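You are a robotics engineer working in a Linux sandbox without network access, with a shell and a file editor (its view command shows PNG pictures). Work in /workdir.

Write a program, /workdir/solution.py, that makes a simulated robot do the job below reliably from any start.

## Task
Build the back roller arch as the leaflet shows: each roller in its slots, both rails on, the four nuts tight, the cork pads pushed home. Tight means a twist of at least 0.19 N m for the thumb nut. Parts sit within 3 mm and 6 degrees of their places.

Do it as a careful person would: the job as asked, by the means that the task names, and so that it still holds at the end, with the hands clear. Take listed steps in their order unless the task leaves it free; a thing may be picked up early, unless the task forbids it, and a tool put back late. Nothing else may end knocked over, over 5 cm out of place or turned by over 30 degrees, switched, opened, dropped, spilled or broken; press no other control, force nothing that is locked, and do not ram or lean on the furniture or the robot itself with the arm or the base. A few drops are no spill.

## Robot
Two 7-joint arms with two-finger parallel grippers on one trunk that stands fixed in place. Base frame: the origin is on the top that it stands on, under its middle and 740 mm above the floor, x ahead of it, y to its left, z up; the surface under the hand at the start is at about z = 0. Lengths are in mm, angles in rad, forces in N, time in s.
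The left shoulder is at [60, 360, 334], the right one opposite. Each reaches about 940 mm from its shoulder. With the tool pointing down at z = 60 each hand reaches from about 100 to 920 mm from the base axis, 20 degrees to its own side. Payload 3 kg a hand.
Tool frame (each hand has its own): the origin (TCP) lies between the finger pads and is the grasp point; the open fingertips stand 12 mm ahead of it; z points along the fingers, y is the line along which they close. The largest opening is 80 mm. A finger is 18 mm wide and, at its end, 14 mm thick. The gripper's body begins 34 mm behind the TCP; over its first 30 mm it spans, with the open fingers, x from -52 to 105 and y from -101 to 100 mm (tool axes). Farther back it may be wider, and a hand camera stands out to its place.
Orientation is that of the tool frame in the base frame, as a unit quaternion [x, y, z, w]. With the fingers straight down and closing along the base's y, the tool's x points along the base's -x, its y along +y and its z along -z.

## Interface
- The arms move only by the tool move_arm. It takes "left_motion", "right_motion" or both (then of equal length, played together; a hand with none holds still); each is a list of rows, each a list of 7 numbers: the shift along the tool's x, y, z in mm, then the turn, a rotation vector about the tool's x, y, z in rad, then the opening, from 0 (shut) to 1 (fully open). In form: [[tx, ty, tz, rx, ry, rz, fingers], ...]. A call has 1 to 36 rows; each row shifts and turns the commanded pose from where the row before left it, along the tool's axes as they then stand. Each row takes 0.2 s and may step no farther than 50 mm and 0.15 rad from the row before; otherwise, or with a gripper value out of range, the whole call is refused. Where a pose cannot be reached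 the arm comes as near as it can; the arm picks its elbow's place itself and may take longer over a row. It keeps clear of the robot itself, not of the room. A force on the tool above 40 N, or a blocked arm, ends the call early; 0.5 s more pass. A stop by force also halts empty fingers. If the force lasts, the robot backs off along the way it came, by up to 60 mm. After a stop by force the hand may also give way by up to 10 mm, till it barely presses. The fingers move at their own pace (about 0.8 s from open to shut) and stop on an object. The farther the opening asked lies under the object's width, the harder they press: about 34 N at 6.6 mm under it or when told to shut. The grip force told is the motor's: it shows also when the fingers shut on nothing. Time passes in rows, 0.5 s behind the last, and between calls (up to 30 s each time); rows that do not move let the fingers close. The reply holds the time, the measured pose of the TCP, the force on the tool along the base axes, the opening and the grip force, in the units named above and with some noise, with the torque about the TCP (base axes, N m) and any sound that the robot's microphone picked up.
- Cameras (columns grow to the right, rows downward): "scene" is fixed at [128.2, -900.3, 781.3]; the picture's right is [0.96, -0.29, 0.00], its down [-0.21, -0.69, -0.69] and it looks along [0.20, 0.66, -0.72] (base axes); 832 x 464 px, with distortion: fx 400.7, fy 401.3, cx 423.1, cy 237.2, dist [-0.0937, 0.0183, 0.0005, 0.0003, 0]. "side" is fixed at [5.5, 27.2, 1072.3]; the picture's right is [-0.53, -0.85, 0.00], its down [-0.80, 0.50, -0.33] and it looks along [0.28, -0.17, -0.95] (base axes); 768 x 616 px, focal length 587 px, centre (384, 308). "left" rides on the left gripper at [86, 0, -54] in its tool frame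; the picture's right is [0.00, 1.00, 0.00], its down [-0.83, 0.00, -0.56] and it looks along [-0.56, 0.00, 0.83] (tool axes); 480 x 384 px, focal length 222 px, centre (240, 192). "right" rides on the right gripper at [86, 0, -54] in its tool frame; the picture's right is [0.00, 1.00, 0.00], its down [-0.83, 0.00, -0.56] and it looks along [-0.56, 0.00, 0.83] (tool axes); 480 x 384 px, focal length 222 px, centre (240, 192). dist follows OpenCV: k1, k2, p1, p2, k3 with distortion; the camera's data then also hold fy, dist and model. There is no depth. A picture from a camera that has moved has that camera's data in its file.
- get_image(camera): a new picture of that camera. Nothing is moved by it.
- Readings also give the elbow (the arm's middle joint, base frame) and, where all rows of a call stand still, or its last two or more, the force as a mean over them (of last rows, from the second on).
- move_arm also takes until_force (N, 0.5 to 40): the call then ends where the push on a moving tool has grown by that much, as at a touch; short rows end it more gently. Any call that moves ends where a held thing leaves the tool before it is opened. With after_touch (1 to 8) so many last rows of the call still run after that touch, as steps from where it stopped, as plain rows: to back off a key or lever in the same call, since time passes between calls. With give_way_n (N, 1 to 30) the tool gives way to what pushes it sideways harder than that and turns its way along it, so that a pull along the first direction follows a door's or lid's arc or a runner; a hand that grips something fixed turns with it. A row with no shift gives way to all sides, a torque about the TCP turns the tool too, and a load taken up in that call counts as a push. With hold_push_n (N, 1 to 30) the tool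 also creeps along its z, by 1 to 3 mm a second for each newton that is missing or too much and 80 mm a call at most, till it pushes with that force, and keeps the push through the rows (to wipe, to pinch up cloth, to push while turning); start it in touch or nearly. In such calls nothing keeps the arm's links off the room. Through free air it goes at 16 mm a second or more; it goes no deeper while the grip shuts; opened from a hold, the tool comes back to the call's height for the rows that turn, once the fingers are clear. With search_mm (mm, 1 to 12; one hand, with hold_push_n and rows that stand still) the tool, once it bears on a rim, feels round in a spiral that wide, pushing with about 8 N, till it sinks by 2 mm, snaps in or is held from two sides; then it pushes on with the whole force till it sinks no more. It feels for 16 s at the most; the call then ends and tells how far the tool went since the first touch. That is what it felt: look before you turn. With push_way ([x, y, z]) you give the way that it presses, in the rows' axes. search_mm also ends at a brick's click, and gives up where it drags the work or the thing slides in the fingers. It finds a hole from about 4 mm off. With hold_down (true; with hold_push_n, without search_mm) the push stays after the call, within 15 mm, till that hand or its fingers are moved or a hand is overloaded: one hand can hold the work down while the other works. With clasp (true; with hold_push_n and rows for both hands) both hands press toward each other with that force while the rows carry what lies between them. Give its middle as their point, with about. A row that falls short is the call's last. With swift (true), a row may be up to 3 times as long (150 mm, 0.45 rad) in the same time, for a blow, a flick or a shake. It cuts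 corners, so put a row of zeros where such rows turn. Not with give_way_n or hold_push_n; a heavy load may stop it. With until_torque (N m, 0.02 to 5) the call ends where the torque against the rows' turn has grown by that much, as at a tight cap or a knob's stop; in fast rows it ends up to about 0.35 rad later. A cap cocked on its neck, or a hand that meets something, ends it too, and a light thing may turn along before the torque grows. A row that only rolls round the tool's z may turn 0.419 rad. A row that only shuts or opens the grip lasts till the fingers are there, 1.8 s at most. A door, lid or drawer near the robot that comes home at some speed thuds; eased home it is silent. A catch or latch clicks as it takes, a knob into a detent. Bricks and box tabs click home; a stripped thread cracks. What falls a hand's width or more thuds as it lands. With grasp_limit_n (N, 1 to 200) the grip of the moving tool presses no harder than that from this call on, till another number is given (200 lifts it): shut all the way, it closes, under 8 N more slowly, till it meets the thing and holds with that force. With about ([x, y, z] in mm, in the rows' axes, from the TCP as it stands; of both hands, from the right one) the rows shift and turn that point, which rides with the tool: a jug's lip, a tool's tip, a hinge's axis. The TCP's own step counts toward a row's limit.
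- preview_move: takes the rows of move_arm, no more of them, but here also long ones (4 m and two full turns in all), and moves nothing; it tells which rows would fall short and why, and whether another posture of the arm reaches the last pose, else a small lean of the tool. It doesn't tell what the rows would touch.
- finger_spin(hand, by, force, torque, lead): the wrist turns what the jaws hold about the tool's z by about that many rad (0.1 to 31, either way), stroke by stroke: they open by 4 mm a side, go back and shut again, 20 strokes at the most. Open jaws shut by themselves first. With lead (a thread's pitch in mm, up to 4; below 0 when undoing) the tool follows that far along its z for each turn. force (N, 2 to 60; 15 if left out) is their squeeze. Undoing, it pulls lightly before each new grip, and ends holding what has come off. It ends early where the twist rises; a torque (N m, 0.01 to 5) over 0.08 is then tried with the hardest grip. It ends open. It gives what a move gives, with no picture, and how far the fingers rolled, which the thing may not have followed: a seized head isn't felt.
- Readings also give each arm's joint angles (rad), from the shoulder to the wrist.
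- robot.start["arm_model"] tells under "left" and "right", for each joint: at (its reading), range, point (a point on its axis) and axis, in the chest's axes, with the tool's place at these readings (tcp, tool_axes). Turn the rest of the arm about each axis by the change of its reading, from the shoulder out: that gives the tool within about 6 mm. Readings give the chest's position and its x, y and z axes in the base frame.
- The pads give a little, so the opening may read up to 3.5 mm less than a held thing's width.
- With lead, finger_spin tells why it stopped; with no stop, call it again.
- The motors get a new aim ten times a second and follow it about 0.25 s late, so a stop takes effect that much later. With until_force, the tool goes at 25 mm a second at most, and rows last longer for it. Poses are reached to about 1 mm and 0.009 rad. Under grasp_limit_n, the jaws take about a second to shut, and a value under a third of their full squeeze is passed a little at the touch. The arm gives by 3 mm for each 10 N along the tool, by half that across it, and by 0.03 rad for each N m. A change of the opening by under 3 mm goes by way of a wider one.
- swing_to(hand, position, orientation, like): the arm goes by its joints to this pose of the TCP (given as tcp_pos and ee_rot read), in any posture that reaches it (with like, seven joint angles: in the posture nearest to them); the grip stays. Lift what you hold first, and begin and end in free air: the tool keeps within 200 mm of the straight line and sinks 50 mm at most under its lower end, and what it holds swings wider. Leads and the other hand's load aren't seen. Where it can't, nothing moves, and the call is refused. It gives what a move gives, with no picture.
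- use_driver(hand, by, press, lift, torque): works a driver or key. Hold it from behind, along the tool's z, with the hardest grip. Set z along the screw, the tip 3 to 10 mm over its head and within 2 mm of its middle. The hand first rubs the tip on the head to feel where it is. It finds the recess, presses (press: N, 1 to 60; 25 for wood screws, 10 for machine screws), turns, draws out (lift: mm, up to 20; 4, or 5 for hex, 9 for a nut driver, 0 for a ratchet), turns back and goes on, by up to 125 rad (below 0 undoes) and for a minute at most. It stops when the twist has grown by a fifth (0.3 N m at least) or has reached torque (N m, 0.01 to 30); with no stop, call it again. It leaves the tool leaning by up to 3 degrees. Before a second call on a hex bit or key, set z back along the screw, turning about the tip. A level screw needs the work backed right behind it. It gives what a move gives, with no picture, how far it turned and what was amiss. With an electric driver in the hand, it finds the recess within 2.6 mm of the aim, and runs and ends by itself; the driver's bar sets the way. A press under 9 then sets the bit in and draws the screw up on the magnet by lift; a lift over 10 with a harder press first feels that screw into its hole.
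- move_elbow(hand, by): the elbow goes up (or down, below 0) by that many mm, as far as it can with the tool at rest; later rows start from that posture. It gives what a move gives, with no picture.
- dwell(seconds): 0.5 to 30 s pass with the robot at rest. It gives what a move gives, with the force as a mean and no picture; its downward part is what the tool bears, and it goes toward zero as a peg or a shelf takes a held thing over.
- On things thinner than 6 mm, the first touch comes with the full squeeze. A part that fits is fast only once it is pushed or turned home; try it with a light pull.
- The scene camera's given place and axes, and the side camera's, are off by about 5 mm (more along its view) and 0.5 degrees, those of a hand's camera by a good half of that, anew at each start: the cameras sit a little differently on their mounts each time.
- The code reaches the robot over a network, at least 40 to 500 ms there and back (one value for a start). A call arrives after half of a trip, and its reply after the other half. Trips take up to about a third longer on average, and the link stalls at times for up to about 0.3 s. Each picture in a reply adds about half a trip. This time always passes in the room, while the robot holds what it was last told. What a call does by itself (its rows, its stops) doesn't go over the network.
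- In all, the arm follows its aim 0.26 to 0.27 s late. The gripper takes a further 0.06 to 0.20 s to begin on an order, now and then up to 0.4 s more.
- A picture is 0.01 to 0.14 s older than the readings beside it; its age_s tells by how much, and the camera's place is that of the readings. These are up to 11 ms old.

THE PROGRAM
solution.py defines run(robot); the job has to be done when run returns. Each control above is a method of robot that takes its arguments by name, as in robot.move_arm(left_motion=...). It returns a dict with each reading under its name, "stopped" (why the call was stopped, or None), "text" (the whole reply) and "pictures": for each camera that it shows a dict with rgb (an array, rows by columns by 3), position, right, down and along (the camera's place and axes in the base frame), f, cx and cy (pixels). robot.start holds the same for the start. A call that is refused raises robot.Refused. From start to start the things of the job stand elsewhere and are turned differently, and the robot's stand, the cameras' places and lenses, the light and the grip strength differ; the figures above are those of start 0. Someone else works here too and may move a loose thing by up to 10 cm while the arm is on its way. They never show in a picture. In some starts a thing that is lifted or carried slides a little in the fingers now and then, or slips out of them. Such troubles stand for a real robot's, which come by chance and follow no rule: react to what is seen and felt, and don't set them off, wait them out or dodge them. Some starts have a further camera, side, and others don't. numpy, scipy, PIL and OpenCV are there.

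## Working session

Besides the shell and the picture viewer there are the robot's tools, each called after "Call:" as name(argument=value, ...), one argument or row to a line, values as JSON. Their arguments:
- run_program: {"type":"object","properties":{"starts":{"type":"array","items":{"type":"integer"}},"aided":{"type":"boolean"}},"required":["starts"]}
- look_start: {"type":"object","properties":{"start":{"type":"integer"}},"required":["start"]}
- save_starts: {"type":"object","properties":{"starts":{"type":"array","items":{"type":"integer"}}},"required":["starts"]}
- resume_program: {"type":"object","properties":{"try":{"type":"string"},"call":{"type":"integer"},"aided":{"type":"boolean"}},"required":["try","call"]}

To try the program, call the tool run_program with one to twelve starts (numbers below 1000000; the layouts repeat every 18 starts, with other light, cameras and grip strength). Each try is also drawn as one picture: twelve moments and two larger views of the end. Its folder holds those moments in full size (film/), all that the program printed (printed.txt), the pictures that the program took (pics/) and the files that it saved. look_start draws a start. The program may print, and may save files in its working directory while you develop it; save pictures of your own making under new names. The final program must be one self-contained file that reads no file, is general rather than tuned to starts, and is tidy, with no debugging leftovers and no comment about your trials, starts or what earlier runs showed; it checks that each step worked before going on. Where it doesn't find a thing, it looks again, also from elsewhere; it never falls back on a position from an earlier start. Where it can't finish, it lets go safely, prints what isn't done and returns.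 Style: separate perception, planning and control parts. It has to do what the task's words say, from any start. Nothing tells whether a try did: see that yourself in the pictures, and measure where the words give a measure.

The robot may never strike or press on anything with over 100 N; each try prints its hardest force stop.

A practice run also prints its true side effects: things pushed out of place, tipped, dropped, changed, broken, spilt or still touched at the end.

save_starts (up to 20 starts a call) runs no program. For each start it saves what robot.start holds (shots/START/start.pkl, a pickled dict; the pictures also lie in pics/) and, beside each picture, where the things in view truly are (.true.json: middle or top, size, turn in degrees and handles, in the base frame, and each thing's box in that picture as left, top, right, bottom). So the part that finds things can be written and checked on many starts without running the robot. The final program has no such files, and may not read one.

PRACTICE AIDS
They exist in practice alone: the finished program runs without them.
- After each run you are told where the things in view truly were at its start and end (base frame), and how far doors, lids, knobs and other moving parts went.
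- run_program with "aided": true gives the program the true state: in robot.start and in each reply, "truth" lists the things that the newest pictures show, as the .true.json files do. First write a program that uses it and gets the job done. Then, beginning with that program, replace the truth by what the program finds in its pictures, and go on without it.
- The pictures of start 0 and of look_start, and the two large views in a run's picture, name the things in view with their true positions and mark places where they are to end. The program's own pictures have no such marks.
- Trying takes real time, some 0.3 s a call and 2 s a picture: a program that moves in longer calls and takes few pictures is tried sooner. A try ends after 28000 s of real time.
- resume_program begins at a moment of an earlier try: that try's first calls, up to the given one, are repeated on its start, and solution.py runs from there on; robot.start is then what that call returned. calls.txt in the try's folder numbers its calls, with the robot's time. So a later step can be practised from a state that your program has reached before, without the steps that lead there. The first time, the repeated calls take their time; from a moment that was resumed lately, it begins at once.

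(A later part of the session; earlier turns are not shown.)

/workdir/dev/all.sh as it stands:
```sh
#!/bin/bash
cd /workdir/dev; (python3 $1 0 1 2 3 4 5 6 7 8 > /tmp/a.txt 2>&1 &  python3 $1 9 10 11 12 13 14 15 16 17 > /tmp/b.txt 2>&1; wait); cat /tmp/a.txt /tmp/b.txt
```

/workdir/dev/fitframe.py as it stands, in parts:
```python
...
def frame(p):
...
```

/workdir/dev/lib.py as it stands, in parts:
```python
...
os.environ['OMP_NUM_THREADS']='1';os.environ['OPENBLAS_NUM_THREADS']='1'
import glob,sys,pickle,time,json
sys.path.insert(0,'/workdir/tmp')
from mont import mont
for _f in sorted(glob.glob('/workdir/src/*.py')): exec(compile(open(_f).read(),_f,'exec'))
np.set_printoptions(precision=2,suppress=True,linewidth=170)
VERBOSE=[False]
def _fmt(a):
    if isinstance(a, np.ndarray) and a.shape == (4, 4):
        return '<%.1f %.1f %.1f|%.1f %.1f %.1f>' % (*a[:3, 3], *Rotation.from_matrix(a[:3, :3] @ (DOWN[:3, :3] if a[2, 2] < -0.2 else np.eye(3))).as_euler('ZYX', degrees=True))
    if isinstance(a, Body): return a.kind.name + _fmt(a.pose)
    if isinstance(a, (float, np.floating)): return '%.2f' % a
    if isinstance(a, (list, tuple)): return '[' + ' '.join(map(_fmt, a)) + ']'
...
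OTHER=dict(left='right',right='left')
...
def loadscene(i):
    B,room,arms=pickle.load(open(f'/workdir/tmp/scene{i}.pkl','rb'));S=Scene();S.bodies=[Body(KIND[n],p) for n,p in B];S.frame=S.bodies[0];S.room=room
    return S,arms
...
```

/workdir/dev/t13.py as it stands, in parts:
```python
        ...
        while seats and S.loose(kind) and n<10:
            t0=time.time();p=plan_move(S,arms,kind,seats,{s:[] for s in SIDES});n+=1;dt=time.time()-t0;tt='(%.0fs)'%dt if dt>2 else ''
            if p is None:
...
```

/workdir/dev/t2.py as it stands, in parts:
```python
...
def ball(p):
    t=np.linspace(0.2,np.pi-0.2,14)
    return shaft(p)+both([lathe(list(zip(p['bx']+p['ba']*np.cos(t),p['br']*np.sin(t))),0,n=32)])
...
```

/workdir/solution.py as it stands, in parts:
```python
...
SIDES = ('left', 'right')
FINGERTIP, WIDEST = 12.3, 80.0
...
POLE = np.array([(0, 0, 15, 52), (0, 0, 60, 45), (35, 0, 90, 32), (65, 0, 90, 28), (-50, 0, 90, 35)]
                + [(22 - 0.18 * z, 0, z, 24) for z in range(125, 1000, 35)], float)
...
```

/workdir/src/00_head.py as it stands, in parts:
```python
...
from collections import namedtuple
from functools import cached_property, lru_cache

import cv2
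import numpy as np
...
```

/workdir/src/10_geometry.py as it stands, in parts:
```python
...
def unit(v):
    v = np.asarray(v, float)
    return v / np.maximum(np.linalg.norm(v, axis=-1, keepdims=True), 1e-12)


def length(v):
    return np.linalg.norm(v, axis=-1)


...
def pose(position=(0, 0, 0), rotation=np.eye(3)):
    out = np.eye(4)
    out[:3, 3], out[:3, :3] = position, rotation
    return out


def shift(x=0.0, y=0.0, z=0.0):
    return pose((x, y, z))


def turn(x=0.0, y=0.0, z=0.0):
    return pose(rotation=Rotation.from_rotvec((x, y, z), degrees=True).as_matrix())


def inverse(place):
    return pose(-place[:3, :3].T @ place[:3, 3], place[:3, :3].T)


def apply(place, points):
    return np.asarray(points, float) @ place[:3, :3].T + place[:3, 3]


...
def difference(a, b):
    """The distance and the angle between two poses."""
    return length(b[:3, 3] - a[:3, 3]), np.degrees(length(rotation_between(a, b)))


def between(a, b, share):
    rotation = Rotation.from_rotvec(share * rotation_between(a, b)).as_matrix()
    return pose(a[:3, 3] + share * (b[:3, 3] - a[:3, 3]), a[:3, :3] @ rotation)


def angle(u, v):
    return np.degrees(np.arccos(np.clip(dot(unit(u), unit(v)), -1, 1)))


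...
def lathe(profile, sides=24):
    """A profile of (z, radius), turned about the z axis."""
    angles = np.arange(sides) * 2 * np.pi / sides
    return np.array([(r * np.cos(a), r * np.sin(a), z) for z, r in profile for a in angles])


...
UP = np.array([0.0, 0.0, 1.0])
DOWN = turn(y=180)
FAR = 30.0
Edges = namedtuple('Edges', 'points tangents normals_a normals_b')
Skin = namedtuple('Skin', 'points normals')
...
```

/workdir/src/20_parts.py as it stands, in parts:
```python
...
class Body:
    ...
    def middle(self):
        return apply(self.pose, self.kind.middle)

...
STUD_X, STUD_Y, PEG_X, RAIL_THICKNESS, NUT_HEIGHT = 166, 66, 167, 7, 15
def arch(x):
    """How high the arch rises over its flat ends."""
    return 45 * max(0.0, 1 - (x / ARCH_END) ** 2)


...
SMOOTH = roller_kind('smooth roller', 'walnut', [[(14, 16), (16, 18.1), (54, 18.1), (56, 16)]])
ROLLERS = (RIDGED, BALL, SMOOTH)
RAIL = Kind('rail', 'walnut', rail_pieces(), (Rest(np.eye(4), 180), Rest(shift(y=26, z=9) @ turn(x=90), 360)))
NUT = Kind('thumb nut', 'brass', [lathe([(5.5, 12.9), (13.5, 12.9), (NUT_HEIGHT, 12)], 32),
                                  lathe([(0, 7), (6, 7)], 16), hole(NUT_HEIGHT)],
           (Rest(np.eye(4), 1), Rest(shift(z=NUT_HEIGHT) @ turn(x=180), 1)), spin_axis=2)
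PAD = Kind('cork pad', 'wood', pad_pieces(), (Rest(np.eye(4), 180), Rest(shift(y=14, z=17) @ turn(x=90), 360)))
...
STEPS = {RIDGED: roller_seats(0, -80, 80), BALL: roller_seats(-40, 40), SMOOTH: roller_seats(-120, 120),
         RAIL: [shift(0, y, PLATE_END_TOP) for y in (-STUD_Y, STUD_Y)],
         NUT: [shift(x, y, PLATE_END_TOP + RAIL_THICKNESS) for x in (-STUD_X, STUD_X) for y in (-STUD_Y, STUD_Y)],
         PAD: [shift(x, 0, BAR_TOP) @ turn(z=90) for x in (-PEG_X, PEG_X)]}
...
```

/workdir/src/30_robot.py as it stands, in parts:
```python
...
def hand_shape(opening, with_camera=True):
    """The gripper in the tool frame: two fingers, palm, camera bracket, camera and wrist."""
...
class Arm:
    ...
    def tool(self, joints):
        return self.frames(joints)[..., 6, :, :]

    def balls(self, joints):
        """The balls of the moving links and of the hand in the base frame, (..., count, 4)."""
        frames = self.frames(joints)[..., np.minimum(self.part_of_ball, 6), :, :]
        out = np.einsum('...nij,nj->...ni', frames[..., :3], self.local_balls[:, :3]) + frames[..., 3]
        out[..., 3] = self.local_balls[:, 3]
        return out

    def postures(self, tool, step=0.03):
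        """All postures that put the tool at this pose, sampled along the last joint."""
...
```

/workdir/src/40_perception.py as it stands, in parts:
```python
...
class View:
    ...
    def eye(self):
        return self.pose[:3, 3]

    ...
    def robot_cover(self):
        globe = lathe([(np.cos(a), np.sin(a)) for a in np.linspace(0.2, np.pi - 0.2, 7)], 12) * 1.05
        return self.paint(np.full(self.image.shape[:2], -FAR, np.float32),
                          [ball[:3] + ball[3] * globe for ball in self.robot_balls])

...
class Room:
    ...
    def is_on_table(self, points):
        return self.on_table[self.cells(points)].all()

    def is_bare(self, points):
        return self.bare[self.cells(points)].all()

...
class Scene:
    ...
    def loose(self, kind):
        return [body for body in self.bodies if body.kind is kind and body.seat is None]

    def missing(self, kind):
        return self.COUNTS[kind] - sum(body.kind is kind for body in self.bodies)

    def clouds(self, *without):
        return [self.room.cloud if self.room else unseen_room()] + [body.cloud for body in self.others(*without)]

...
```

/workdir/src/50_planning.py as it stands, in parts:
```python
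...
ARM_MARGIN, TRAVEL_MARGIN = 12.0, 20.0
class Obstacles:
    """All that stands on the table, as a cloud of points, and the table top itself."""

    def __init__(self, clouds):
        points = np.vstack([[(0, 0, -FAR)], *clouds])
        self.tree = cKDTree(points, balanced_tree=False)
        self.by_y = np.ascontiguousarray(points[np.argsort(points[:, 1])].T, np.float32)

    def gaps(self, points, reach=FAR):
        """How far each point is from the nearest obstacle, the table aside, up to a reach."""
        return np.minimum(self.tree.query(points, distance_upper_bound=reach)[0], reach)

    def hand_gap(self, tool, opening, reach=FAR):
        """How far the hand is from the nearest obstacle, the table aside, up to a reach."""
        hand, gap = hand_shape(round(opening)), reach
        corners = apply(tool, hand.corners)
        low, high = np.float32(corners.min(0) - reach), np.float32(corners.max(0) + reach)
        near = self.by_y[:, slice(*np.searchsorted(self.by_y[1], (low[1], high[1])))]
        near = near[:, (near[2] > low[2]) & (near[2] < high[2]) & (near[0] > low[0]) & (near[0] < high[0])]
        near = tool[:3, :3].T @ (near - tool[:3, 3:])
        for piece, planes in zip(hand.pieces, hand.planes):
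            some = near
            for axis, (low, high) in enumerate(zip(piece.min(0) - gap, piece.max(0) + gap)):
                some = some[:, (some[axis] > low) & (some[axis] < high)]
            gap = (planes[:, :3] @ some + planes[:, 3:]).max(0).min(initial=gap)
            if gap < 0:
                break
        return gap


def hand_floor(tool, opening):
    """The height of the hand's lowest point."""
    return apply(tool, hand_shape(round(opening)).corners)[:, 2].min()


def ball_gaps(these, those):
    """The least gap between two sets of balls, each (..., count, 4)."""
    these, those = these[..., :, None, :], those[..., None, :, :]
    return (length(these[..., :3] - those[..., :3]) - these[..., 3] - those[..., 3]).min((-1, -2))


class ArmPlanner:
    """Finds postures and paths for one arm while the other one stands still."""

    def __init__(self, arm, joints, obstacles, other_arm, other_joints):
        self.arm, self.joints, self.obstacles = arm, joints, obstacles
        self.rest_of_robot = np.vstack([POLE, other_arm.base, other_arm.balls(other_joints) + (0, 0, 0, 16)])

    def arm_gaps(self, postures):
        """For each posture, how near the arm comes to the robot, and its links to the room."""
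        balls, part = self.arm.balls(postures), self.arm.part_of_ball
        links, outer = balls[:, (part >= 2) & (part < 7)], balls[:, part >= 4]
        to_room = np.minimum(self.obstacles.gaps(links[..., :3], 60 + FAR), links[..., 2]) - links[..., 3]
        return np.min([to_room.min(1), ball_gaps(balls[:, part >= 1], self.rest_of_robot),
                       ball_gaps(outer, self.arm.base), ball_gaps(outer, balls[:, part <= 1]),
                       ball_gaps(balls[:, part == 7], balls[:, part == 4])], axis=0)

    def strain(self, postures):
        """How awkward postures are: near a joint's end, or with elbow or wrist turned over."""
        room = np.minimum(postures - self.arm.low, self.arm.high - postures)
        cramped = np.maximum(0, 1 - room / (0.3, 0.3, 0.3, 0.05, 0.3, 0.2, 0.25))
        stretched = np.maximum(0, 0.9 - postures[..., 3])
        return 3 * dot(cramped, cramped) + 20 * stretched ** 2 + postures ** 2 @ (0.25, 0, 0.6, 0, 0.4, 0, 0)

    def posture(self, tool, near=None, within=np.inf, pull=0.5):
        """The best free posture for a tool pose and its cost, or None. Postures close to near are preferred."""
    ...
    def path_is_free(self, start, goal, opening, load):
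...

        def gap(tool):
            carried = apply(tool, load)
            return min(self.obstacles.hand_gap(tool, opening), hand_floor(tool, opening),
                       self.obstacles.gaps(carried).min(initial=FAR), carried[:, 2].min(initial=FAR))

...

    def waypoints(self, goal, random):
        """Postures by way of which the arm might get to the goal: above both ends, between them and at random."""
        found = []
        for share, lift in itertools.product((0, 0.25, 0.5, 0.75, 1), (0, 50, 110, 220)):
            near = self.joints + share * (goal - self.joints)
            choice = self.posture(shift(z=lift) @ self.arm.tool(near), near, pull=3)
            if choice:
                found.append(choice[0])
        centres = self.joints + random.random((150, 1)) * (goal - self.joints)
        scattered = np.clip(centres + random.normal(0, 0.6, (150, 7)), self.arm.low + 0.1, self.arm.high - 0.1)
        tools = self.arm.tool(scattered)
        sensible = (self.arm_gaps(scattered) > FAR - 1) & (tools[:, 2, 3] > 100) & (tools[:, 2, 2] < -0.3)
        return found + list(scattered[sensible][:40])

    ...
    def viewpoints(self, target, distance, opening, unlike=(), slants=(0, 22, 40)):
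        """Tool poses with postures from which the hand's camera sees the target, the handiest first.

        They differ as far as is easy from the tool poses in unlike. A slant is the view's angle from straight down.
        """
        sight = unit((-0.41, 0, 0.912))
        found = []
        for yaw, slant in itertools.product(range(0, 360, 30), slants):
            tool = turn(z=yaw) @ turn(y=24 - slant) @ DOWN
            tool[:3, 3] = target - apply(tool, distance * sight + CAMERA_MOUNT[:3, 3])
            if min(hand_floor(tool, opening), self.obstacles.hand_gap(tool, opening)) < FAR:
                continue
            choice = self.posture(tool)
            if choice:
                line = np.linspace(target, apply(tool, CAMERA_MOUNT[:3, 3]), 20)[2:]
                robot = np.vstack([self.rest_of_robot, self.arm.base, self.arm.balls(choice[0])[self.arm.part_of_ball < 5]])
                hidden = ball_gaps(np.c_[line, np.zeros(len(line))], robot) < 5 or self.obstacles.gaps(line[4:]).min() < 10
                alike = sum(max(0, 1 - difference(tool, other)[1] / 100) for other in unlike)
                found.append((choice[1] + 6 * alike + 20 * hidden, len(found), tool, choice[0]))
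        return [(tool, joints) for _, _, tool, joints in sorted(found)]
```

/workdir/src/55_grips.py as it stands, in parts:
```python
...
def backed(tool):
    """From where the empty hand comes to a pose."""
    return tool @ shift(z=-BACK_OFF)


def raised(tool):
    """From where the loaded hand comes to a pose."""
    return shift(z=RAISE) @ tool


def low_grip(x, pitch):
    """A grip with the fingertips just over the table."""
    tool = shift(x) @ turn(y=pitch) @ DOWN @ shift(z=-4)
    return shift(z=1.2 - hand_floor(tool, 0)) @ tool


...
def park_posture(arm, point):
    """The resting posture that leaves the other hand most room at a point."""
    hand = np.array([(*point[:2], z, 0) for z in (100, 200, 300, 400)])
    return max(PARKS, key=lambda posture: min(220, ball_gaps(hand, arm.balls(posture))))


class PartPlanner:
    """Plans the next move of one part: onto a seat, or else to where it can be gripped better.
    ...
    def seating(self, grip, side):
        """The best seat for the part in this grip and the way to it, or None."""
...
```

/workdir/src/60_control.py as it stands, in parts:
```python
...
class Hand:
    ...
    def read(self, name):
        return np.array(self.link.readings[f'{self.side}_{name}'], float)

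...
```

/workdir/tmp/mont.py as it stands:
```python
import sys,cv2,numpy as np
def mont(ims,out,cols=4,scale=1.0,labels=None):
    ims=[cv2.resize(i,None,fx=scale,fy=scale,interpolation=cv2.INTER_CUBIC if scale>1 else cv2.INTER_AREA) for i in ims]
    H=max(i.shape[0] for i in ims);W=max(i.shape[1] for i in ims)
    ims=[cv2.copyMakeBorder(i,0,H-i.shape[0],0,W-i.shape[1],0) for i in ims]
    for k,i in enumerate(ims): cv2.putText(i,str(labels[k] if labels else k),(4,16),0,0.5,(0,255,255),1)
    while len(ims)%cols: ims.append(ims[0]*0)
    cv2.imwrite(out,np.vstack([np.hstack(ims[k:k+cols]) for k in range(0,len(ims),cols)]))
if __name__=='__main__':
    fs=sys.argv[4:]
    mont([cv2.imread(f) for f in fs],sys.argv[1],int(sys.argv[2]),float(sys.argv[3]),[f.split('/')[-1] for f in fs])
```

View /workdir/tmp/tv.png

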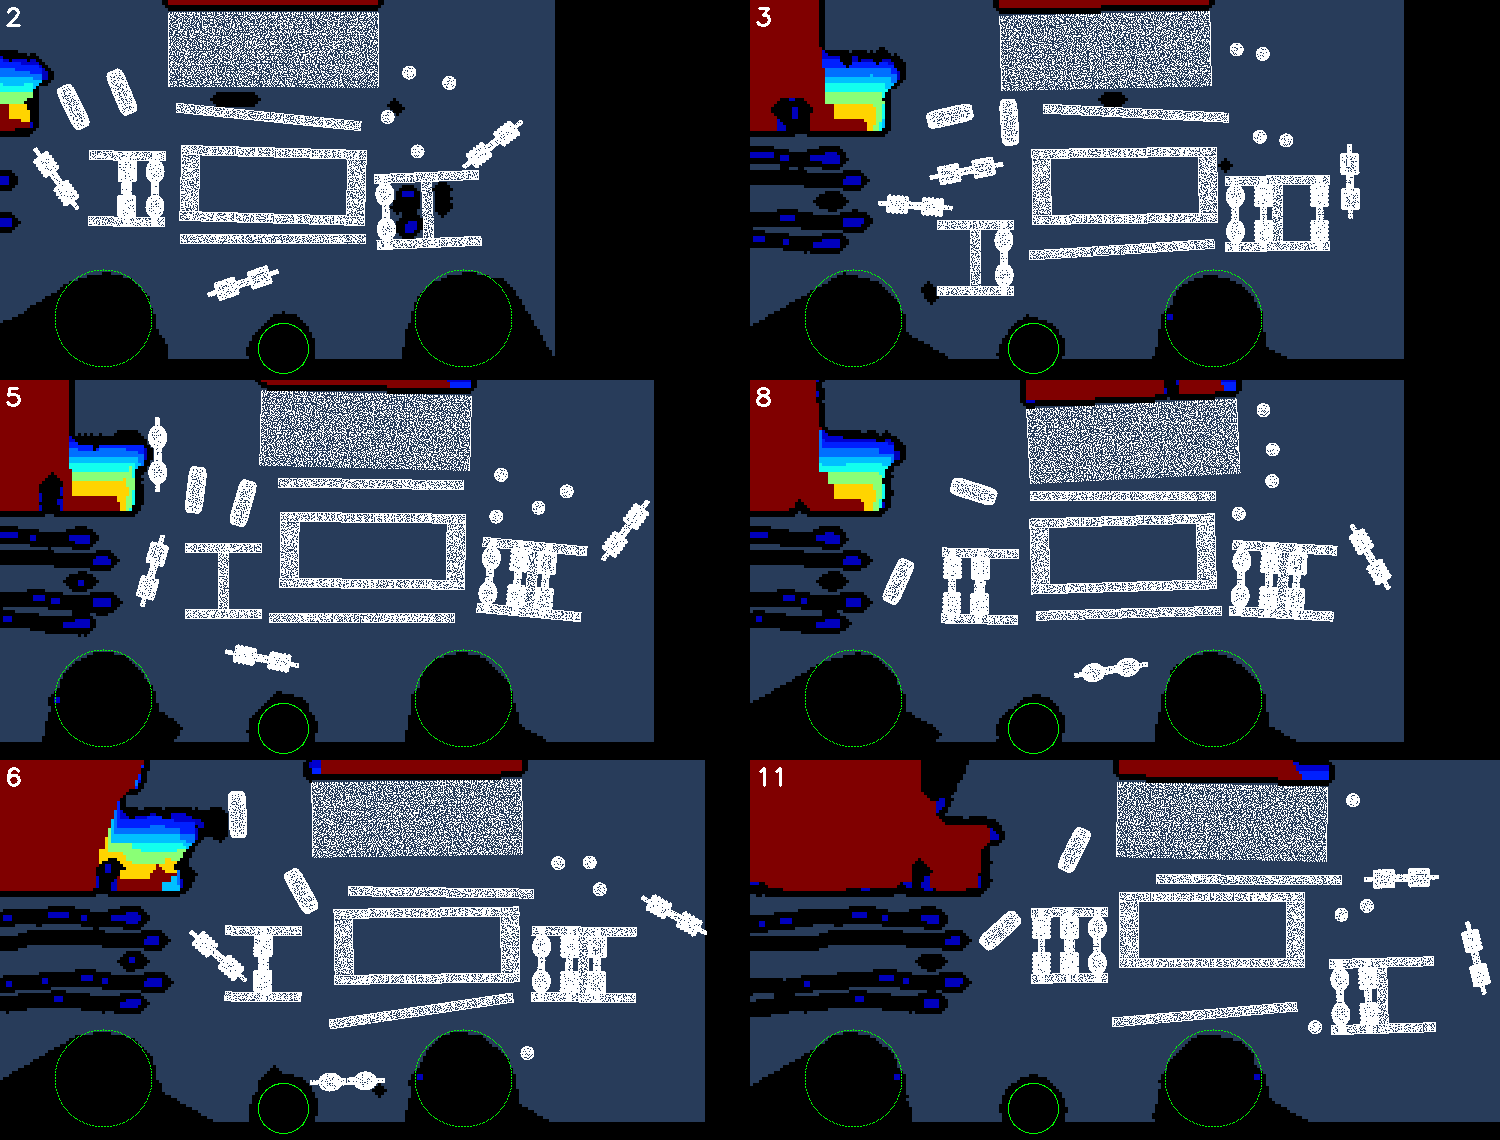

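```bash
cd /workdir/dev && cat > t15.py <<'E'
from lib import *
def upto(i,kind):
    S,arms=loadscene(i)
    for k,seats in STEPS.items():
        if k is kind: break
        for b,s in zip(S.loose(k),seats): b.seat=s;b.pose=S.frame.pose@s
    return S,arms
def why(P,tool,opening):
    out=[]
    g=[round(float(P.obstacles.hand_gap(t,opening))) for t in (tool,backed(tool),raised(tool))]
    for s in SIDES:
        o=P.arms[OTHER[s]];pl=ArmPlanner(P.arms[s],READY,P.obstacles,o,park_posture(o,tool[:3,3]))
        r=[]
        for t in (tool,backed(tool),raised(tool)):
            q=P.arms[s].postures(t); r.append('%d/%.0f'%(len(q),pl.arm_gaps(q).max()) if len(q) else '-')
        out.append(s[0]+' '+' '.join(r))
    return g,out
if __name__=='__main__':
  S,arms=upto(2,SMOOTH);b=min(S.loose(SMOOTH),key=lambda b:b.middle[0]);P=PartPlanner(S,arms,b,STEPS[SMOOTH],{s:[] for s in SIDES})
  for roll in (0,-8,8,-16,16,-24,24,-40,40):
    for f in (0,180): print(roll,f,*why(P,b.pose@turn(x=roll)@turn(z=f)@DOWN,28))
  print([(g.cost,[ (s, P.seating(g,s) and round(P.seating(g,s)[0].cost,1)) for s in SIDES]) for g in P.handling.grips[:2]])
  for i in (6,11):
    S,arms=upto(i,NUT);b=min(S.loose(NUT),key=lambda b:b.middle[0]);P=PartPlanner(S,arms,b,STEPS[NUT],{s:[] for s in SIDES})
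    for pitch in (-60,-40,-20,20,40,60):
      for yaw in range(0,360,30):
        t=b.pose@turn(z=yaw)@low_grip(0,pitch);g,o=why(P,t,40)
        if o[1][2]!='-' and min(g)>0 and int(o[1].split()[1].split('/')[1])>0: print(i,pitch,yaw,round(t[2,3]),g,o[1])
E
python3 t15.py
```

```text
0 0 [7, 30, 30] ['l 246/-0 155/10 141/16', 'r 115/-0 69/10 67/16']
0 180 [7, 30, 30] ['l 244/-0 178/10 167/16', 'r 116/-0 103/10 103/16']
-8 0 [-3, 29, 30] ['l 282/-0 147/21 122/25', 'r 80/-0 66/21 66/25']
-8 180 [-3, 29, 30] ['l 254/-0 151/21 129/25', 'r 102/-0 97/21 96/25']
8 0 [17, 30, 30] ['l 256/-9 157/-4 137/6', 'r 148/-9 98/-4 81/6']
8 180 [17, 30, 30] ['l 264/-9 178/-4 155/6', 'r 159/-9 119/-4 110/6']
-16 0 [-13, 15, 27] ['l 270/3 154/32 121/32', 'r 69/3 61/32 57/32']
-16 180 [-13, 15, 27] ['l 255/3 142/32 110/32', 'r 98/3 92/32 91/32']
16 0 [26, 30, 30] ['l 240/-15 146/-14 154/-3', 'r 190/-15 137/-14 123/-3']
16 180 [23, 30, 30] ['l 260/-15 149/-14 159/-3', 'r 193/-15 140/-14 131/-3']
-24 0 [-22, 3, 17] ['l 170/10 162/32 141/32', 'r 57/10 51/32 52/32']
-24 180 [-22, 3, 17] ['l 173/10 148/32 131/32', 'r 93/10 86/32 85/32']
24 0 [30, 30, 30] ['l 221/-21 121/-20 140/-9', 'r 226/-21 179/-20 162/-9']
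24 180 [25, 30, 30] ['l 239/-21 122/-20 135/-9', 'r 229/-21 170/-20 161/-9']
-40 0 [-28, -22, 5] ['l 161/-12 123/32 141/32', 'r 45/24 45/32 48/32']
-40 180 [-28, -22, 5] ['l 146/24 84/32 109/32', 'r 80/-12 78/32 80/32']
40 0 [30, 30, 30] ['l 134/-41 85/-39 77/-39', 'r 264/-41 183/-39 193/-39']
40 180 [30, 30, 30] ['l 130/-41 85/-39 78/-39', 'r 253/-41 173/-39 171/-39']
[(0.0, [('left', np.float64(3.0)), ('right', np.float64(3.1))]), (2.0, [('left', None), ('right', np.float64(6.2))])]
6 -60 60 74 [30, 30, 30] r 95/32 97/32 117/32
6 -60 90 74 [30, 30, 30] r 85/32 85/32 87/32
6 -60 120 74 [10, 9, 30] r 96/32 104/32 87/32
6 -40 60 41 [30, 30, 30] r 33/22 112/32 12/32
6 -40 90 41 [24, 30, 30] r 79/32 80/32 50/32
6 -40 120 41 [13, 13, 30] r 76/32 70/32 29/32
6 -20 60 16 [25, 30, 30] r 137/1 94/32 88/17
6 -20 90 16 [11, 30, 30] r 140/32 71/32 68/32
6 -20 120 16 [19, 30, 30] r 137/32 64/32 54/32
6 20 240 16 [25, 30, 30] r 117/1 87/30 90/17
6 20 330 16 [30, 30, 30] r 106/7 45/22 48/10
6 40 0 16 [17, 23, 30] r 74/2 60/32 -
6 40 240 16 [30, 30, 30] r 71/8 83/32 20/32
6 40 270 16 [3, 30, 30] r 100/25 92/32 64/29
6 40 300 16 [9, 30, 30] r 105/23 119/32 72/28
6 40 330 16 [16, 23, 30] r 104/29 132/32 43/32
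6 60 0 25 [1, 1, 30] r 117/14 132/32 144/22
6 60 240 25 [30, 30, 30] r 105/16 109/32 103/32
6 60 270 25 [2, 24, 30] r 108/32 109/32 104/32
6 60 330 25 [3, 1, 30] r 119/16 126/32 146/32
11 -60 0 74 [26, 30, 30] r 77/32 31/32 23/32
11 -60 30 74 [25, 30, 30] r 89/32 107/32 117/32
11 -60 60 74 [2, 27, 30] r 95/32 94/32 73/32
11 -60 120 74 [8, 18, 30] r 94/32 94/32 107/32
11 -60 240 74 [20, 3, 30] r 116/28 16/24 84/32
11 -60 330 74 [23, 24, 30] r 143/17 107/-19 72/-18
11 -40 30 41 [6, 30, 30] r 154/32 113/32 39/32
11 -40 60 41 [3, 30, 30] r 94/32 75/32 98/32
11 -40 120 41 [8, 24, 30] r 85/32 89/32 104/32
11 -40 240 41 [15, 11, 30] r 224/32 143/26 161/32
11 -40 270 41 [19, 30, 30] r 102/5 - -
11 -40 330 41 [1, 30, 30] r 76/21 58/-24 22/-41
11 -20 60 16 [1, 22, 30] r 224/32 96/32 57/32
11 -20 120 16 [4, 22, 30] r 137/32 77/32 69/32
11 -20 210 16 [2, 17, 27] r 207/32 102/32 103/32
11 -20 240 16 [13, 25, 30] r 186/32 174/27 176/22
11 -20 270 16 [18, 30, 30] r 133/32 84/-11 113/32
11 -20 300 16 [9, 30, 30] r 94/22 6/-4 44/29
11 20 30 16 [2, 30, 30] r 195/32 96/32 90/32
11 20 60 16 [13, 30, 30] r 158/32 138/27 140/22
11 20 90 16 [18, 30, 30] r 122/32 86/-8 109/31
11 20 120 16 [9, 30, 30] r 112/22 9/-5 69/31
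11 20 240 16 [7, 22, 30] r 227/32 96/32 62/32
11 20 270 16 [7, 22, 30] r 173/32 90/32 80/32
11 20 300 16 [4, 22, 30] r 143/32 108/32 99/32
11 40 30 16 [1, 21, 30] r 221/32 139/32 68/32
11 40 60 16 [11, 30, 30] r 248/31 148/25 161/32
11 40 90 16 [15, 25, 30] r 138/5 40/-10 8/-33
11 60 60 25 [1, 5, 30] r 221/8 118/10 108/30
```

```bash
cd /workdir && python3 - <<'E'
import re
def sub(f,a,b,n=1):
    s=open(f).read(); assert s.count(a)>=1,(f,a); open(f,'w').write(s.replace(a,b) if n==0 else s.replace(a,b,n))
open('/workdir/dev/ed.py','w').write('''import glob
def sub(f,a,b,n=1):
    f=glob.glob('/workdir/src/%s*'%f)[0];s=open(f).read(); assert s.count(a)>=1,(f,a)
    assert n==0 or s.count(a)==1,('many',f,a)
    open(f,'w').write(s.replace(a,b))
def block(f,start,end,new):
    """replace from start up to (not including) end; end None = to the file's end"""
    f=glob.glob('/workdir/src/%s*'%f)[0];s=open(f).read(); assert s.count(start)==1,(s.count(start),f,start)
    i=s.index(start);j=len(s) if end is None else s.index(end,i+1)
    open(f,'w').write(s[:i]+new+s[j:])
''')
E
cd dev && python3 - <<'E'
from ed import *
sub('10',"Edges = namedtuple","GLOBE = lathe([(np.cos(a), np.sin(a)) for a in np.linspace(0.2, np.pi - 0.2, 7)], 12) * 1.05\nEdges = namedtuple")
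sub('40',"""        globe = lathe([(np.cos(a), np.sin(a)) for a in np.linspace(0.2, np.pi - 0.2, 7)], 12) * 1.05
""","")
sub('40',"ball[3] * globe","ball[3] * GLOBE")
sub('50','''    """All that stands on the table, as a cloud of points, and the table top itself."""''','''    """All that stands on the table, the robot's pole included, as a cloud of points."""''')
sub('50',"points = np.vstack([[(0, 0, -FAR)], *clouds])","points = np.vstack([ball[:3] + ball[3] * GLOBE for ball in POLE] + clouds)")
sub('50',"self.rest_of_robot = np.vstack([POLE, other_arm.base,","self.other_balls = np.vstack([other_arm.base,")
sub('50',"ball_gaps(balls[:, part >= 1], self.rest_of_robot)","ball_gaps(balls[:, part >= 1], self.other_balls)")
sub('50','''class ArmPlanner:''','''def as_balls(points):
    return np.c_[points, np.zeros(len(points))]


class ArmPlanner:''')
sub('50','''    def arm_gaps(self, postures):''','''    def robot_balls(self, posture):
        """The whole robot but for this arm's wrist and hand."""
        return np.vstack([POLE, self.other_balls, self.arm.base, self.arm.balls(posture)[self.arm.part_of_ball < 5]])

    def arm_gaps(self, postures):''')
block('50','''        def gap(tool):
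            carried''','''    def waypoints''','''        def gap(i):
            gaps = [self.obstacles.hand_gap(tools[i], opening), hand_floor(tools[i], opening)]
            if len(load):
                carried = apply(tools[i], load)
                gaps += [self.obstacles.gaps(carried).min(), carried[:, 2].min(),
                         ball_gaps(as_balls(carried[::3]), self.robot_balls(postures[i])) - 10]
            return min(gaps)

        needed = np.minimum(*(gap(end) - 3 + 0.1 * length(points - points[end]) for end in (0, -1)))
        return all(gap(i) > min(need, TRAVEL_MARGIN) for i, need in enumerate(needed))

    def free_roll(self, posture, sink, opening):
        """How far in rad the hand can roll back and on about its z, when it has sunk so far from a posture."""
        limits = []
        for way in (-1, 1):
            rolls = way * np.arange(0, 4.01, 0.2)
            postures = posture + np.outer(rolls, np.eye(7)[6] * self.arm.sign)
            free = ((postures[:, 6] > self.arm.low[6] + 0.3) & (postures[:, 6] < self.arm.high[6] - 0.3)
                    & (self.arm_gaps(postures) > ARM_MARGIN)
                    & [self.obstacles.hand_gap(shift(z=-sink) @ tool, opening, 5) > 4 for tool in self.arm.tool(postures)])
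            limits.append(rolls[np.argmin(np.r_[free[1:], False])])
        return limits

''')
block('50','''                robot = np.vstack([self.rest_of_robot''','''                alike =''','''                hidden = (ball_gaps(as_balls(line), self.robot_balls(choice[0])) < 5
                          or self.obstacles.gaps(line[4:]).min() < 10)
''')
E
cat > ../src/55_grips.py <<'E'


# ======================================================================================
# Planning: how a part gets to its seat
# ======================================================================================

BACK_OFF, RAISE, RUN_UP, LEAST_GAP = 60.0, 50.0, 8.0, 1.5
SCREWING_HEIGHT = 57.5
READY = np.array([0.3, 0.2, 0.0, 2.2, 0.0, 0.7, -0.8])
PARKS = [np.array([swivel - 1.1, -0.2, -swivel, 2.25, 0.0, 1.1, 0.0]) for swivel in (0.0, -1.05, 1.05)]

Option = namedtuple('Option', 'cost pose')
Reach = namedtuple('Reach', 'cost side tool backed raised')
Transfer = namedtuple('Transfer', 'cost body grip pick put seat')
Shove = namedtuple('Shove', 'cost body start way')


def cheapest(plans):
    return min(filter(None, plans), key=lambda plan: plan.cost, default=None)


def by_cost(plans):
    return sorted(plans, key=lambda plan: plan.cost)


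def both_ways(*values):
    return sorted({sign * value for value in values for sign in (1, -1)})


def backed(tool):
    """From where the empty hand comes to a pose."""
    return tool @ shift(z=-BACK_OFF)


def raised(tool):
    """From where the loaded hand comes to a pose."""
    return shift(z=RAISE) @ tool


def low_grip(x, pitch):
    """A grip with the fingertips just over the table."""
    tool = shift(x) @ turn(y=pitch) @ DOWN @ shift(z=-4)
    return shift(z=1.2 - hand_floor(tool, 0)) @ tool


class Handling(NamedTuple):
    width: float    # between the fingers that hold the part
    opening: float  # between those that fetch it
    release: float  # between those that leave it at its seat
    clear: float    # over its seat, where it doesn't touch the frame yet
    drop: float     # over its seat, where it is let go
    grips: list     # poses of the tool on the part
    turns: list     # those that leave the part as it is
    headings: list  # in which it can be pushed over the table
    heights: list   # at which the fingertips can push it


FLIPS = [Option(0, turn(z=yaw)) for yaw in (0, 180)]
HANDLING = {
    **dict.fromkeys(ROLLERS, Handling(
        width=13.3, opening=28, release=20, clear=34, drop=0,
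        grips=by_cost(Option(abs(pitch) / 4 + back / 3, turn(y=pitch) @ shift(z=back) @ DOWN)
                      for pitch in both_ways(0, 8) for back in (0, 6)),
        turns=by_cost(Option(abs(roll) / 15, turn(x=roll) @ flip.pose)
                      for roll in both_ways(0, 8, 16, 24) for flip in FLIPS),
        headings=[0, 180], heights=[8])),
    RAIL: Handling(
        width=17.7, opening=28, release=24, clear=26, drop=12,
        grips=by_cost(Option(abs(roll) / 4 + abs(x) / 30 + back / 6,
                             shift(x, 0, arch(x) + RAIL_THICKNESS / 2) @ turn(x=roll) @ shift(z=back) @ DOWN)
                      for x in both_ways(22, 60) for roll in both_ways(0, 6, 11, 16, 21) for back in (3.5, 6.5)),
        turns=FLIPS, headings=[0, 180], heights=[2.5, 17, 27]),
    NUT: Handling(
        width=25.2, opening=40, release=34, clear=18, drop=9,
        grips=by_cost(Option(abs(pitch) / 10, low_grip(0, pitch)) for pitch in (0, -20, 20, 40)),
        turns=[Option(0, turn(z=105 * k)) for k in range(24)], headings=list(range(0, 360, 45)), heights=[4]),
    PAD: Handling(
        width=33.4, opening=46, release=39, clear=16, drop=4,
        grips=by_cost(Option(abs(pitch) / 10 + abs(x) / 15, low_grip(x, pitch))
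                      for x in both_ways(0, 24) for pitch in (0, -20, 20, 40)),
        turns=FLIPS, headings=[0, 90, 180, 270], heights=[4])}


def park_posture(arm, point):
    """The resting posture that leaves the other hand most room at a point."""
    hand = as_balls([(*point[:2], z) for z in (100, 200, 300, 400)])
    return max(PARKS, key=lambda posture: min(220, ball_gaps(hand, arm.balls(posture))))


class PartPlanner:
    """Plans the next move of one part: onto a seat, or else to where it can be gripped better.

    Tool poses near those that failed before cost extra, so that a new try differs from the last.
    """

    def __init__(self, scene, arms, failures, body, seats=(), ignored=()):
        self.scene, self.arms, self.failures, self.body, self.seats = scene, arms, failures, body, seats
        self.handling, self.obstacles = HANDLING[body.kind], Obstacles(scene.clouds(body, *ignored))
        self.seatings = {}

    def arm_planner(self, side, tool):
        other = self.arms[OTHER[side]]
        return ArmPlanner(self.arms[side], READY, self.obstacles, other, park_posture(other, tool[:3, 3]))

    def reach(self, side, tool, cost):
        """The postures with which one arm comes to a tool pose and leaves it, or None."""
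        planner, postures = self.arm_planner(side, tool), []
        amid = planner.posture(between(tool, between(backed(tool), raised(tool), 0.5), 0.6), pull=0.1)
        for end in (tool, backed(tool), raised(tool)):
            found = amid and planner.posture(end, amid[0], within=0.6, pull=3)
            if not found:
                return None
            postures.append(found[0])
        failed = sum(np.all(np.less(difference(tool, other), (4, 4))) for other in self.failures[side])
        return Reach(cost + max(amid[1], planner.strain(postures[0])) + 6 * failed, side, tool, *postures[1:])

    def crowding(self, poses):
        """The cost of the hand's least gap at these pairs of tool pose and opening; None if there is no room."""
        gap = 10.0
        for tool, opening in poses:
            if hand_floor(tool, opening) < 0.9 or (gap := self.obstacles.hand_gap(tool, opening, gap)) < LEAST_GAP:
                return None
        return 10 / gap - 1

    def hold(self, side, place, grip, opening):
        """The best way for an arm to hold the part by a grip while the part is at a place, or None."""
        best = None
        if length(place[:2, 3] - self.arms[side].shoulder[:2]) > 1000:
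            return None
        for cost, twist in self.handling.turns:
            if best and best.cost < cost + 0.8:
                break
            tool = place @ twist @ grip.pose
            crowding = self.crowding([(tool @ shift(z=-back), opening) for back in (0, 12, 30, BACK_OFF)]
                                     + [(shift(z=up) @ tool, self.handling.width) for up in (12, 30, RAISE)])
            if crowding is not None and not (best and best.cost < cost + crowding + 0.3):
                best = cheapest([best, self.reach(side, tool, cost + crowding)])
        return best

    def picks(self, place):
        """Pairs of grip and reach by which the part can be taken from a place, the plainest grips first."""
        return ((grip, pick) for grip in self.handling.grips for side in SIDES
                if (pick := self.hold(side, place, grip, self.handling.opening)))

    def put(self, side, grip, seat):
        """The best way for an arm to bring the part to a seat, or None. A nut needs room to be turned there."""
        put = self.hold(side, shift(z=self.handling.drop) @ self.scene.frame.pose @ seat, grip, self.handling.release)
        if not put or self.body.kind is not NUT:
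            return put
        back, on = self.arm_planner(side, put.tool).free_roll(put.raised, RAISE, 0)
        return put._replace(cost=put.cost + 6 / (on - back)) if on - back > 0.7 else None

    def seating(self, side, grip):
        """The best way to a seat for the part in this grip, with that seat, or None."""
        if (side, id(grip)) not in self.seatings:
            fit_for_it = self.body.kind is not NUT or angle(grip.pose[:3, 2], -UP) < 1
            pairs = [(put, seat) for seat in self.seats if fit_for_it and (put := self.put(side, grip, seat))]
            self.seatings[side, id(grip)] = min(pairs, key=lambda pair: pair[0].cost, default=None)
        return self.seatings[side, id(grip)]

    def direct(self, place):
        """The best transfer from a place straight to a seat, or None."""
        best = None
        for grip, side in itertools.product(self.handling.grips, SIDES):
            if (not best or grip.cost + 0.8 < best.cost) and (seating := self.seating(side, grip)):
                cost = grip.cost + seating[0].cost
                if (not best or cost < best.cost) and (pick := self.hold(side, place, grip, self.handling.opening)):
                    best = cheapest([best, Transfer(cost + pick.cost, self.body, grip, pick, *seating)])
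        return best

    def room_around(self, place):
        """How far the part would lie from everything else, up to a few centimetres."""
        points = apply(place, self.body.kind.sparse)
        return min(self.obstacles.gaps(points).min(),
                   *(length(points[:, :2] - arm.shoulder[:2]).min() - BASE_RADIUS for arm in self.arms.values()))

    def free_places(self, sides):
        """Open places on the table for the part, first those that are handiest for these arms."""
        kind, room = self.body.kind, self.scene.room
        spots = room.grid[::5, ::5][room.bare[::5, ::5]]
        costs = length(spots - self.body.middle[:2]) / 400
        for z, reach in ((15, 70), (70, 110)):
            costs -= self.obstacles.gaps(np.c_[spots, np.full(len(spots), z)], reach) / 20
        for side in sides:
            costs += ((length(spots - self.arms[side].shoulder[:2]) - 500) / 170) ** 4
        tried = []
        for spot in spots[np.argsort(costs)]:
            if len(tried) < 40 and all(length(spot - other) > 55 for other in tried):
                tried.append(spot)
                for yaw in range(0, kind.rests[0].span, 30):
                    place = shift(*spot) @ turn(z=yaw) @ kind.rests[0].pose
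                    if room.is_bare(apply(place, kind.sparse)) and self.room_around(place) > 20:
                        yield place

    def aside(self, keep_free=None):
        """The best transfer to a place from which the part can go on, or away from some points, or None."""
        picks = list(itertools.islice(self.picks(self.body.pose), 4))
        grip, pick = min(picks, key=lambda pair: pair[0].cost + pair[1].cost, default=(None, None))
        if not pick:
            return None
        seaters = [seating[0] for side in SIDES for other in self.handling.grips[:4]
                   if (seating := self.seating(side, other))]
        found = []
        for place in self.free_places({pick.side, (cheapest(seaters) or pick).side}):
            if keep_free is not None and cKDTree(keep_free).query(apply(place, self.body.kind.sparse))[0].min() < 130:
                continue
            put = self.hold(pick.side, place, grip, self.handling.opening)
            onward = put and (self.direct(place) if self.seats else put)
            if onward:
                found.append(Transfer(5 + grip.cost + pick.cost + put.cost + onward.cost, self.body, grip, pick, put, None))
            if len(found) >= 6:
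                break
        return cheapest(found)

    def push(self, way, height):
        """The best start for the shut fingertips, at this height, to push the part along a way, or None."""
        cloud, best = self.body.cloud, None
        for tilt, lean, yaw in itertools.product((0, -15, 15, -30, 30), (0, -15), (90, 270, 0, 180)):
            cost = abs(tilt) / 10 + abs(lean) / 20
            if best and cost > best.cost:
                continue
            tool = (turn(z=np.degrees(np.arctan2(way[1], way[0]))) @ turn(x=tilt) @ turn(y=lean) @ turn(z=yaw)
                    @ DOWN @ shift(z=-FINGERTIP))
            behind = self.body.middle - (self.body.kind.radius + 40) * unit(way)
            tool = shift(*behind[:2], height - hand_floor(tool, 0)) @ tool
            for _ in range(25):
                gap = hand_shape(0).gaps(apply(inverse(tool), cloud)).min()
                tool = shift(*gap * unit(way)) @ tool
                if gap < 0.3:
                    break
            else:
                continue
            start, end = shift(*-RUN_UP * unit(way)) @ tool, shift(*way) @ tool
            path = [between(start, end, share) for share in np.linspace(0, 1, 2 + int(length(way) / 12))]
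            crowding = self.crowding([(step, 0) for step in path + [raised(start), raised(end)]])
            for side in SIDES if crowding is not None else ():
                first, last = self.reach(side, start, cost + crowding), self.reach(side, end, 0)
                if first and last and np.abs(first.raised - last.raised).max() < 1:
                    best = cheapest([best, first._replace(cost=first.cost + last.cost / 2)])
        return best

    def cost_from(self, place):
        """What it would cost to get the part from a place to a seat; None if it couldn't be gripped there."""
        if onward := self.direct(place):
            return onward.cost
        if self.body.kind is not RAIL:
            return next((10 + grip.cost + pick.cost for grip, pick in self.picks(place)), None)
        return None

    def shove(self):
        """The best push along the table after which the part can be fetched, or None."""
        place, best = self.body.pose, None
        needed = min(5, self.room_around(place) - 2)
        for heading in self.handling.headings:
            direction = (turn(z=heading) @ place)[:3, 0]
            for distance in range(20, 260, 20):
                moved = shift(*distance * direction) @ place
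                if (self.room_around(moved) < needed or (best and best.cost < 6 + distance / 50)
                        or not self.scene.room.is_on_table(apply(moved, self.body.kind.sparse))):
                    break
                onward = self.cost_from(moved)
                for height in self.handling.heights if onward is not None else ():
                    cost = 4 + onward + distance / 50 + height / 12
                    if (not best or cost < best.cost) and (start := self.push(distance * direction, height)):
                        best = cheapest([best, Shove(cost + start.cost / 2, self.body, start, distance * direction)])
        return best

    def press(self, spot):
        """The best way to press the shut fingertips down at a pose on the part, or None."""
        best = None
        for pitch, yaw in itertools.product((0, -12, 12, 25), range(0, 360, 90)):
            tool = turn(z=yaw) @ turn(y=pitch) @ DOWN @ shift(z=-FINGERTIP)
            tool = spot @ shift(z=-hand_floor(tool, 0)) @ tool
            crowding = self.crowding([(shift(z=up) @ tool, 0) for up in (0, 20, RAISE)])
            for side in SIDES if crowding is not None else ():
                best = cheapest([best, self.reach(side, tool, abs(pitch) / 4 + crowding)])
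        return best


def plan_move(scene, arms, failures, kind):
    """The next move towards filling a seat with a loose part of this kind, or None."""
    seats = scene.free_seats(kind)
    planners = [PartPlanner(scene, arms, failures, body, seats) for body in scene.loose(kind)]
    best = cheapest(planner.direct(planner.body.pose) for planner in planners)
    for limit, means in ((13, PartPlanner.aside), (14, PartPlanner.shove)):
        for planner in planners:
            if not best or best.cost > limit:
                best = cheapest([best, means(planner)])
    if not best or best.cost > 24:
        best = cheapest([best] + [plan_clearing(scene, arms, failures, body, seats) for body in scene.loose(kind)])
    return best


def plan_clearing(scene, arms, failures, body, seats):
    """A move that takes another loose part out of the way of this one, or None."""
    movable = [other for kind in STEPS for other in scene.loose(kind) if other is not body]
    planner = PartPlanner(scene, arms, failures, body, seats, ignored=movable)
    wish = cheapest([planner.direct(body.pose), planner.shove()]) or planner.aside()
    if not wish or not movable:
        return None
    shoving = isinstance(wish, Shove)
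    hand = hand_shape(0 if shoving else planner.handling.opening)
    both = np.vstack([apply(body.pose, body.kind.sparse), apply((wish.start if shoving else wish.pick).tool, hand.sparse)])
    swept = np.vstack([both + step for step in np.linspace((0, 0, 0), wish.way if shoving else RAISE * UP, 12)])
    swept = swept[swept[:, 2] < 60]
    gaps = [other.gaps(swept).min() for other in movable]
    if min(gaps) > 8:
        return None
    move = PartPlanner(scene, arms, failures, movable[np.argmin(gaps)]).aside(keep_free=swept)
    return move and move._replace(cost=move.cost + wish.cost)
E
python3 - <<'E'
from ed import *
sub('00',"from functools import cached_property, lru_cache\n","from functools import cached_property, lru_cache\nfrom typing import NamedTuple\n")
sub('40','''    def missing(self, kind):''','''    def free_seats(self, kind):
        return [seat for seat in STEPS[kind] if not any(body.seat is seat for body in self.bodies)]

    def missing(self, kind):''')
E
sed -i 's/plan_move(S,arms,kind,seats,{s:\[\] for s in SIDES})/plan_move(S,arms,{s:[] for s in SIDES},kind)/' t13.py; time ./all.sh t13.py
```

```text
Still running in the background as job /tmp/bash_jobs.1000/574be82177b2 (pid 3415).
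```

```bash
cat /tmp/a.txt /tmp/b.txt
```

```text
0 |rid r0 r2 r5 |bal l4 r5 |smo r5 shovel40:15(3s) l7 |rai l6/r0(2s) shover120:17(3s) l8/r11 |thu shover20:15(13s) shover20:15(13s) shover20:15(12s) shover20:15(11s) shover20:15(12s) shover20:15(11s) shover20:15(11s) shover20:15(11s) shover20:15(11s) shover20:15(12s) |cor l4 l4 133s
1 |rid r0 r2 r4 |bal r3 r5 |smo r5 l5 |rai l9/r21(3s) shover80:16(4s) l7/r6 |thu shover20:15(28s) shover20:15(28s) shover20:15(27s) shover20:15(28s) shover20:15(29s) shover20:15(28s) shover20:15(27s) shover20:15(28s) shover20:15(30s) shover20:15(30s) |cor l2 shover60:10 l2 295s
2 |rid r0 l0 |bal l2 r3 |smo r5 r11 |rai l4/r0(2s) r10/r21 |thu shover20:15(15s) shover20:15(15s) shover20:15(15s) shover20:15(14s) shover20:15(14s) shover20:15(16s) shover20:15(17s) shover20:15(18s) shover20:15(18s) shover20:15(16s) |cor asidelcor[600 360]:11 l2 asidelcor[180  60]:12 r4 165s
9 |rid r0 r1 r4 |bal l5 r5 |smo l5 r6 |rai l6/r0(3s) shover120:17(5s) l7/r6 |thu shover20:15(13s) shover20:15(13s) shover20:15(12s) shover20:15(11s) shover20:15(12s) shover20:15(12s) shover20:15(12s) shover20:15(11s) shover20:15(11s) shover20:15(11s) |cor l2 asidelcor[510 120]:9 l2 132s
10 |rid r0 r1 r4 |bal r4 shovel40:10 l3 |smo r5 l5 |rai l10/r21(3s) shovel80:16(6s) l8/r11 |thu shover20:15(34s) shover20:15(35s) shover20:15(34s) shover20:15(36s) shover20:15(35s) shover20:15(35s) shover20:15(37s) shover20:15(37s) shover20:15(38s) shover20:15(36s) |cor asidelcor[570 150]:10 l2 asidercor[480 120]:14 l3 373s
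```

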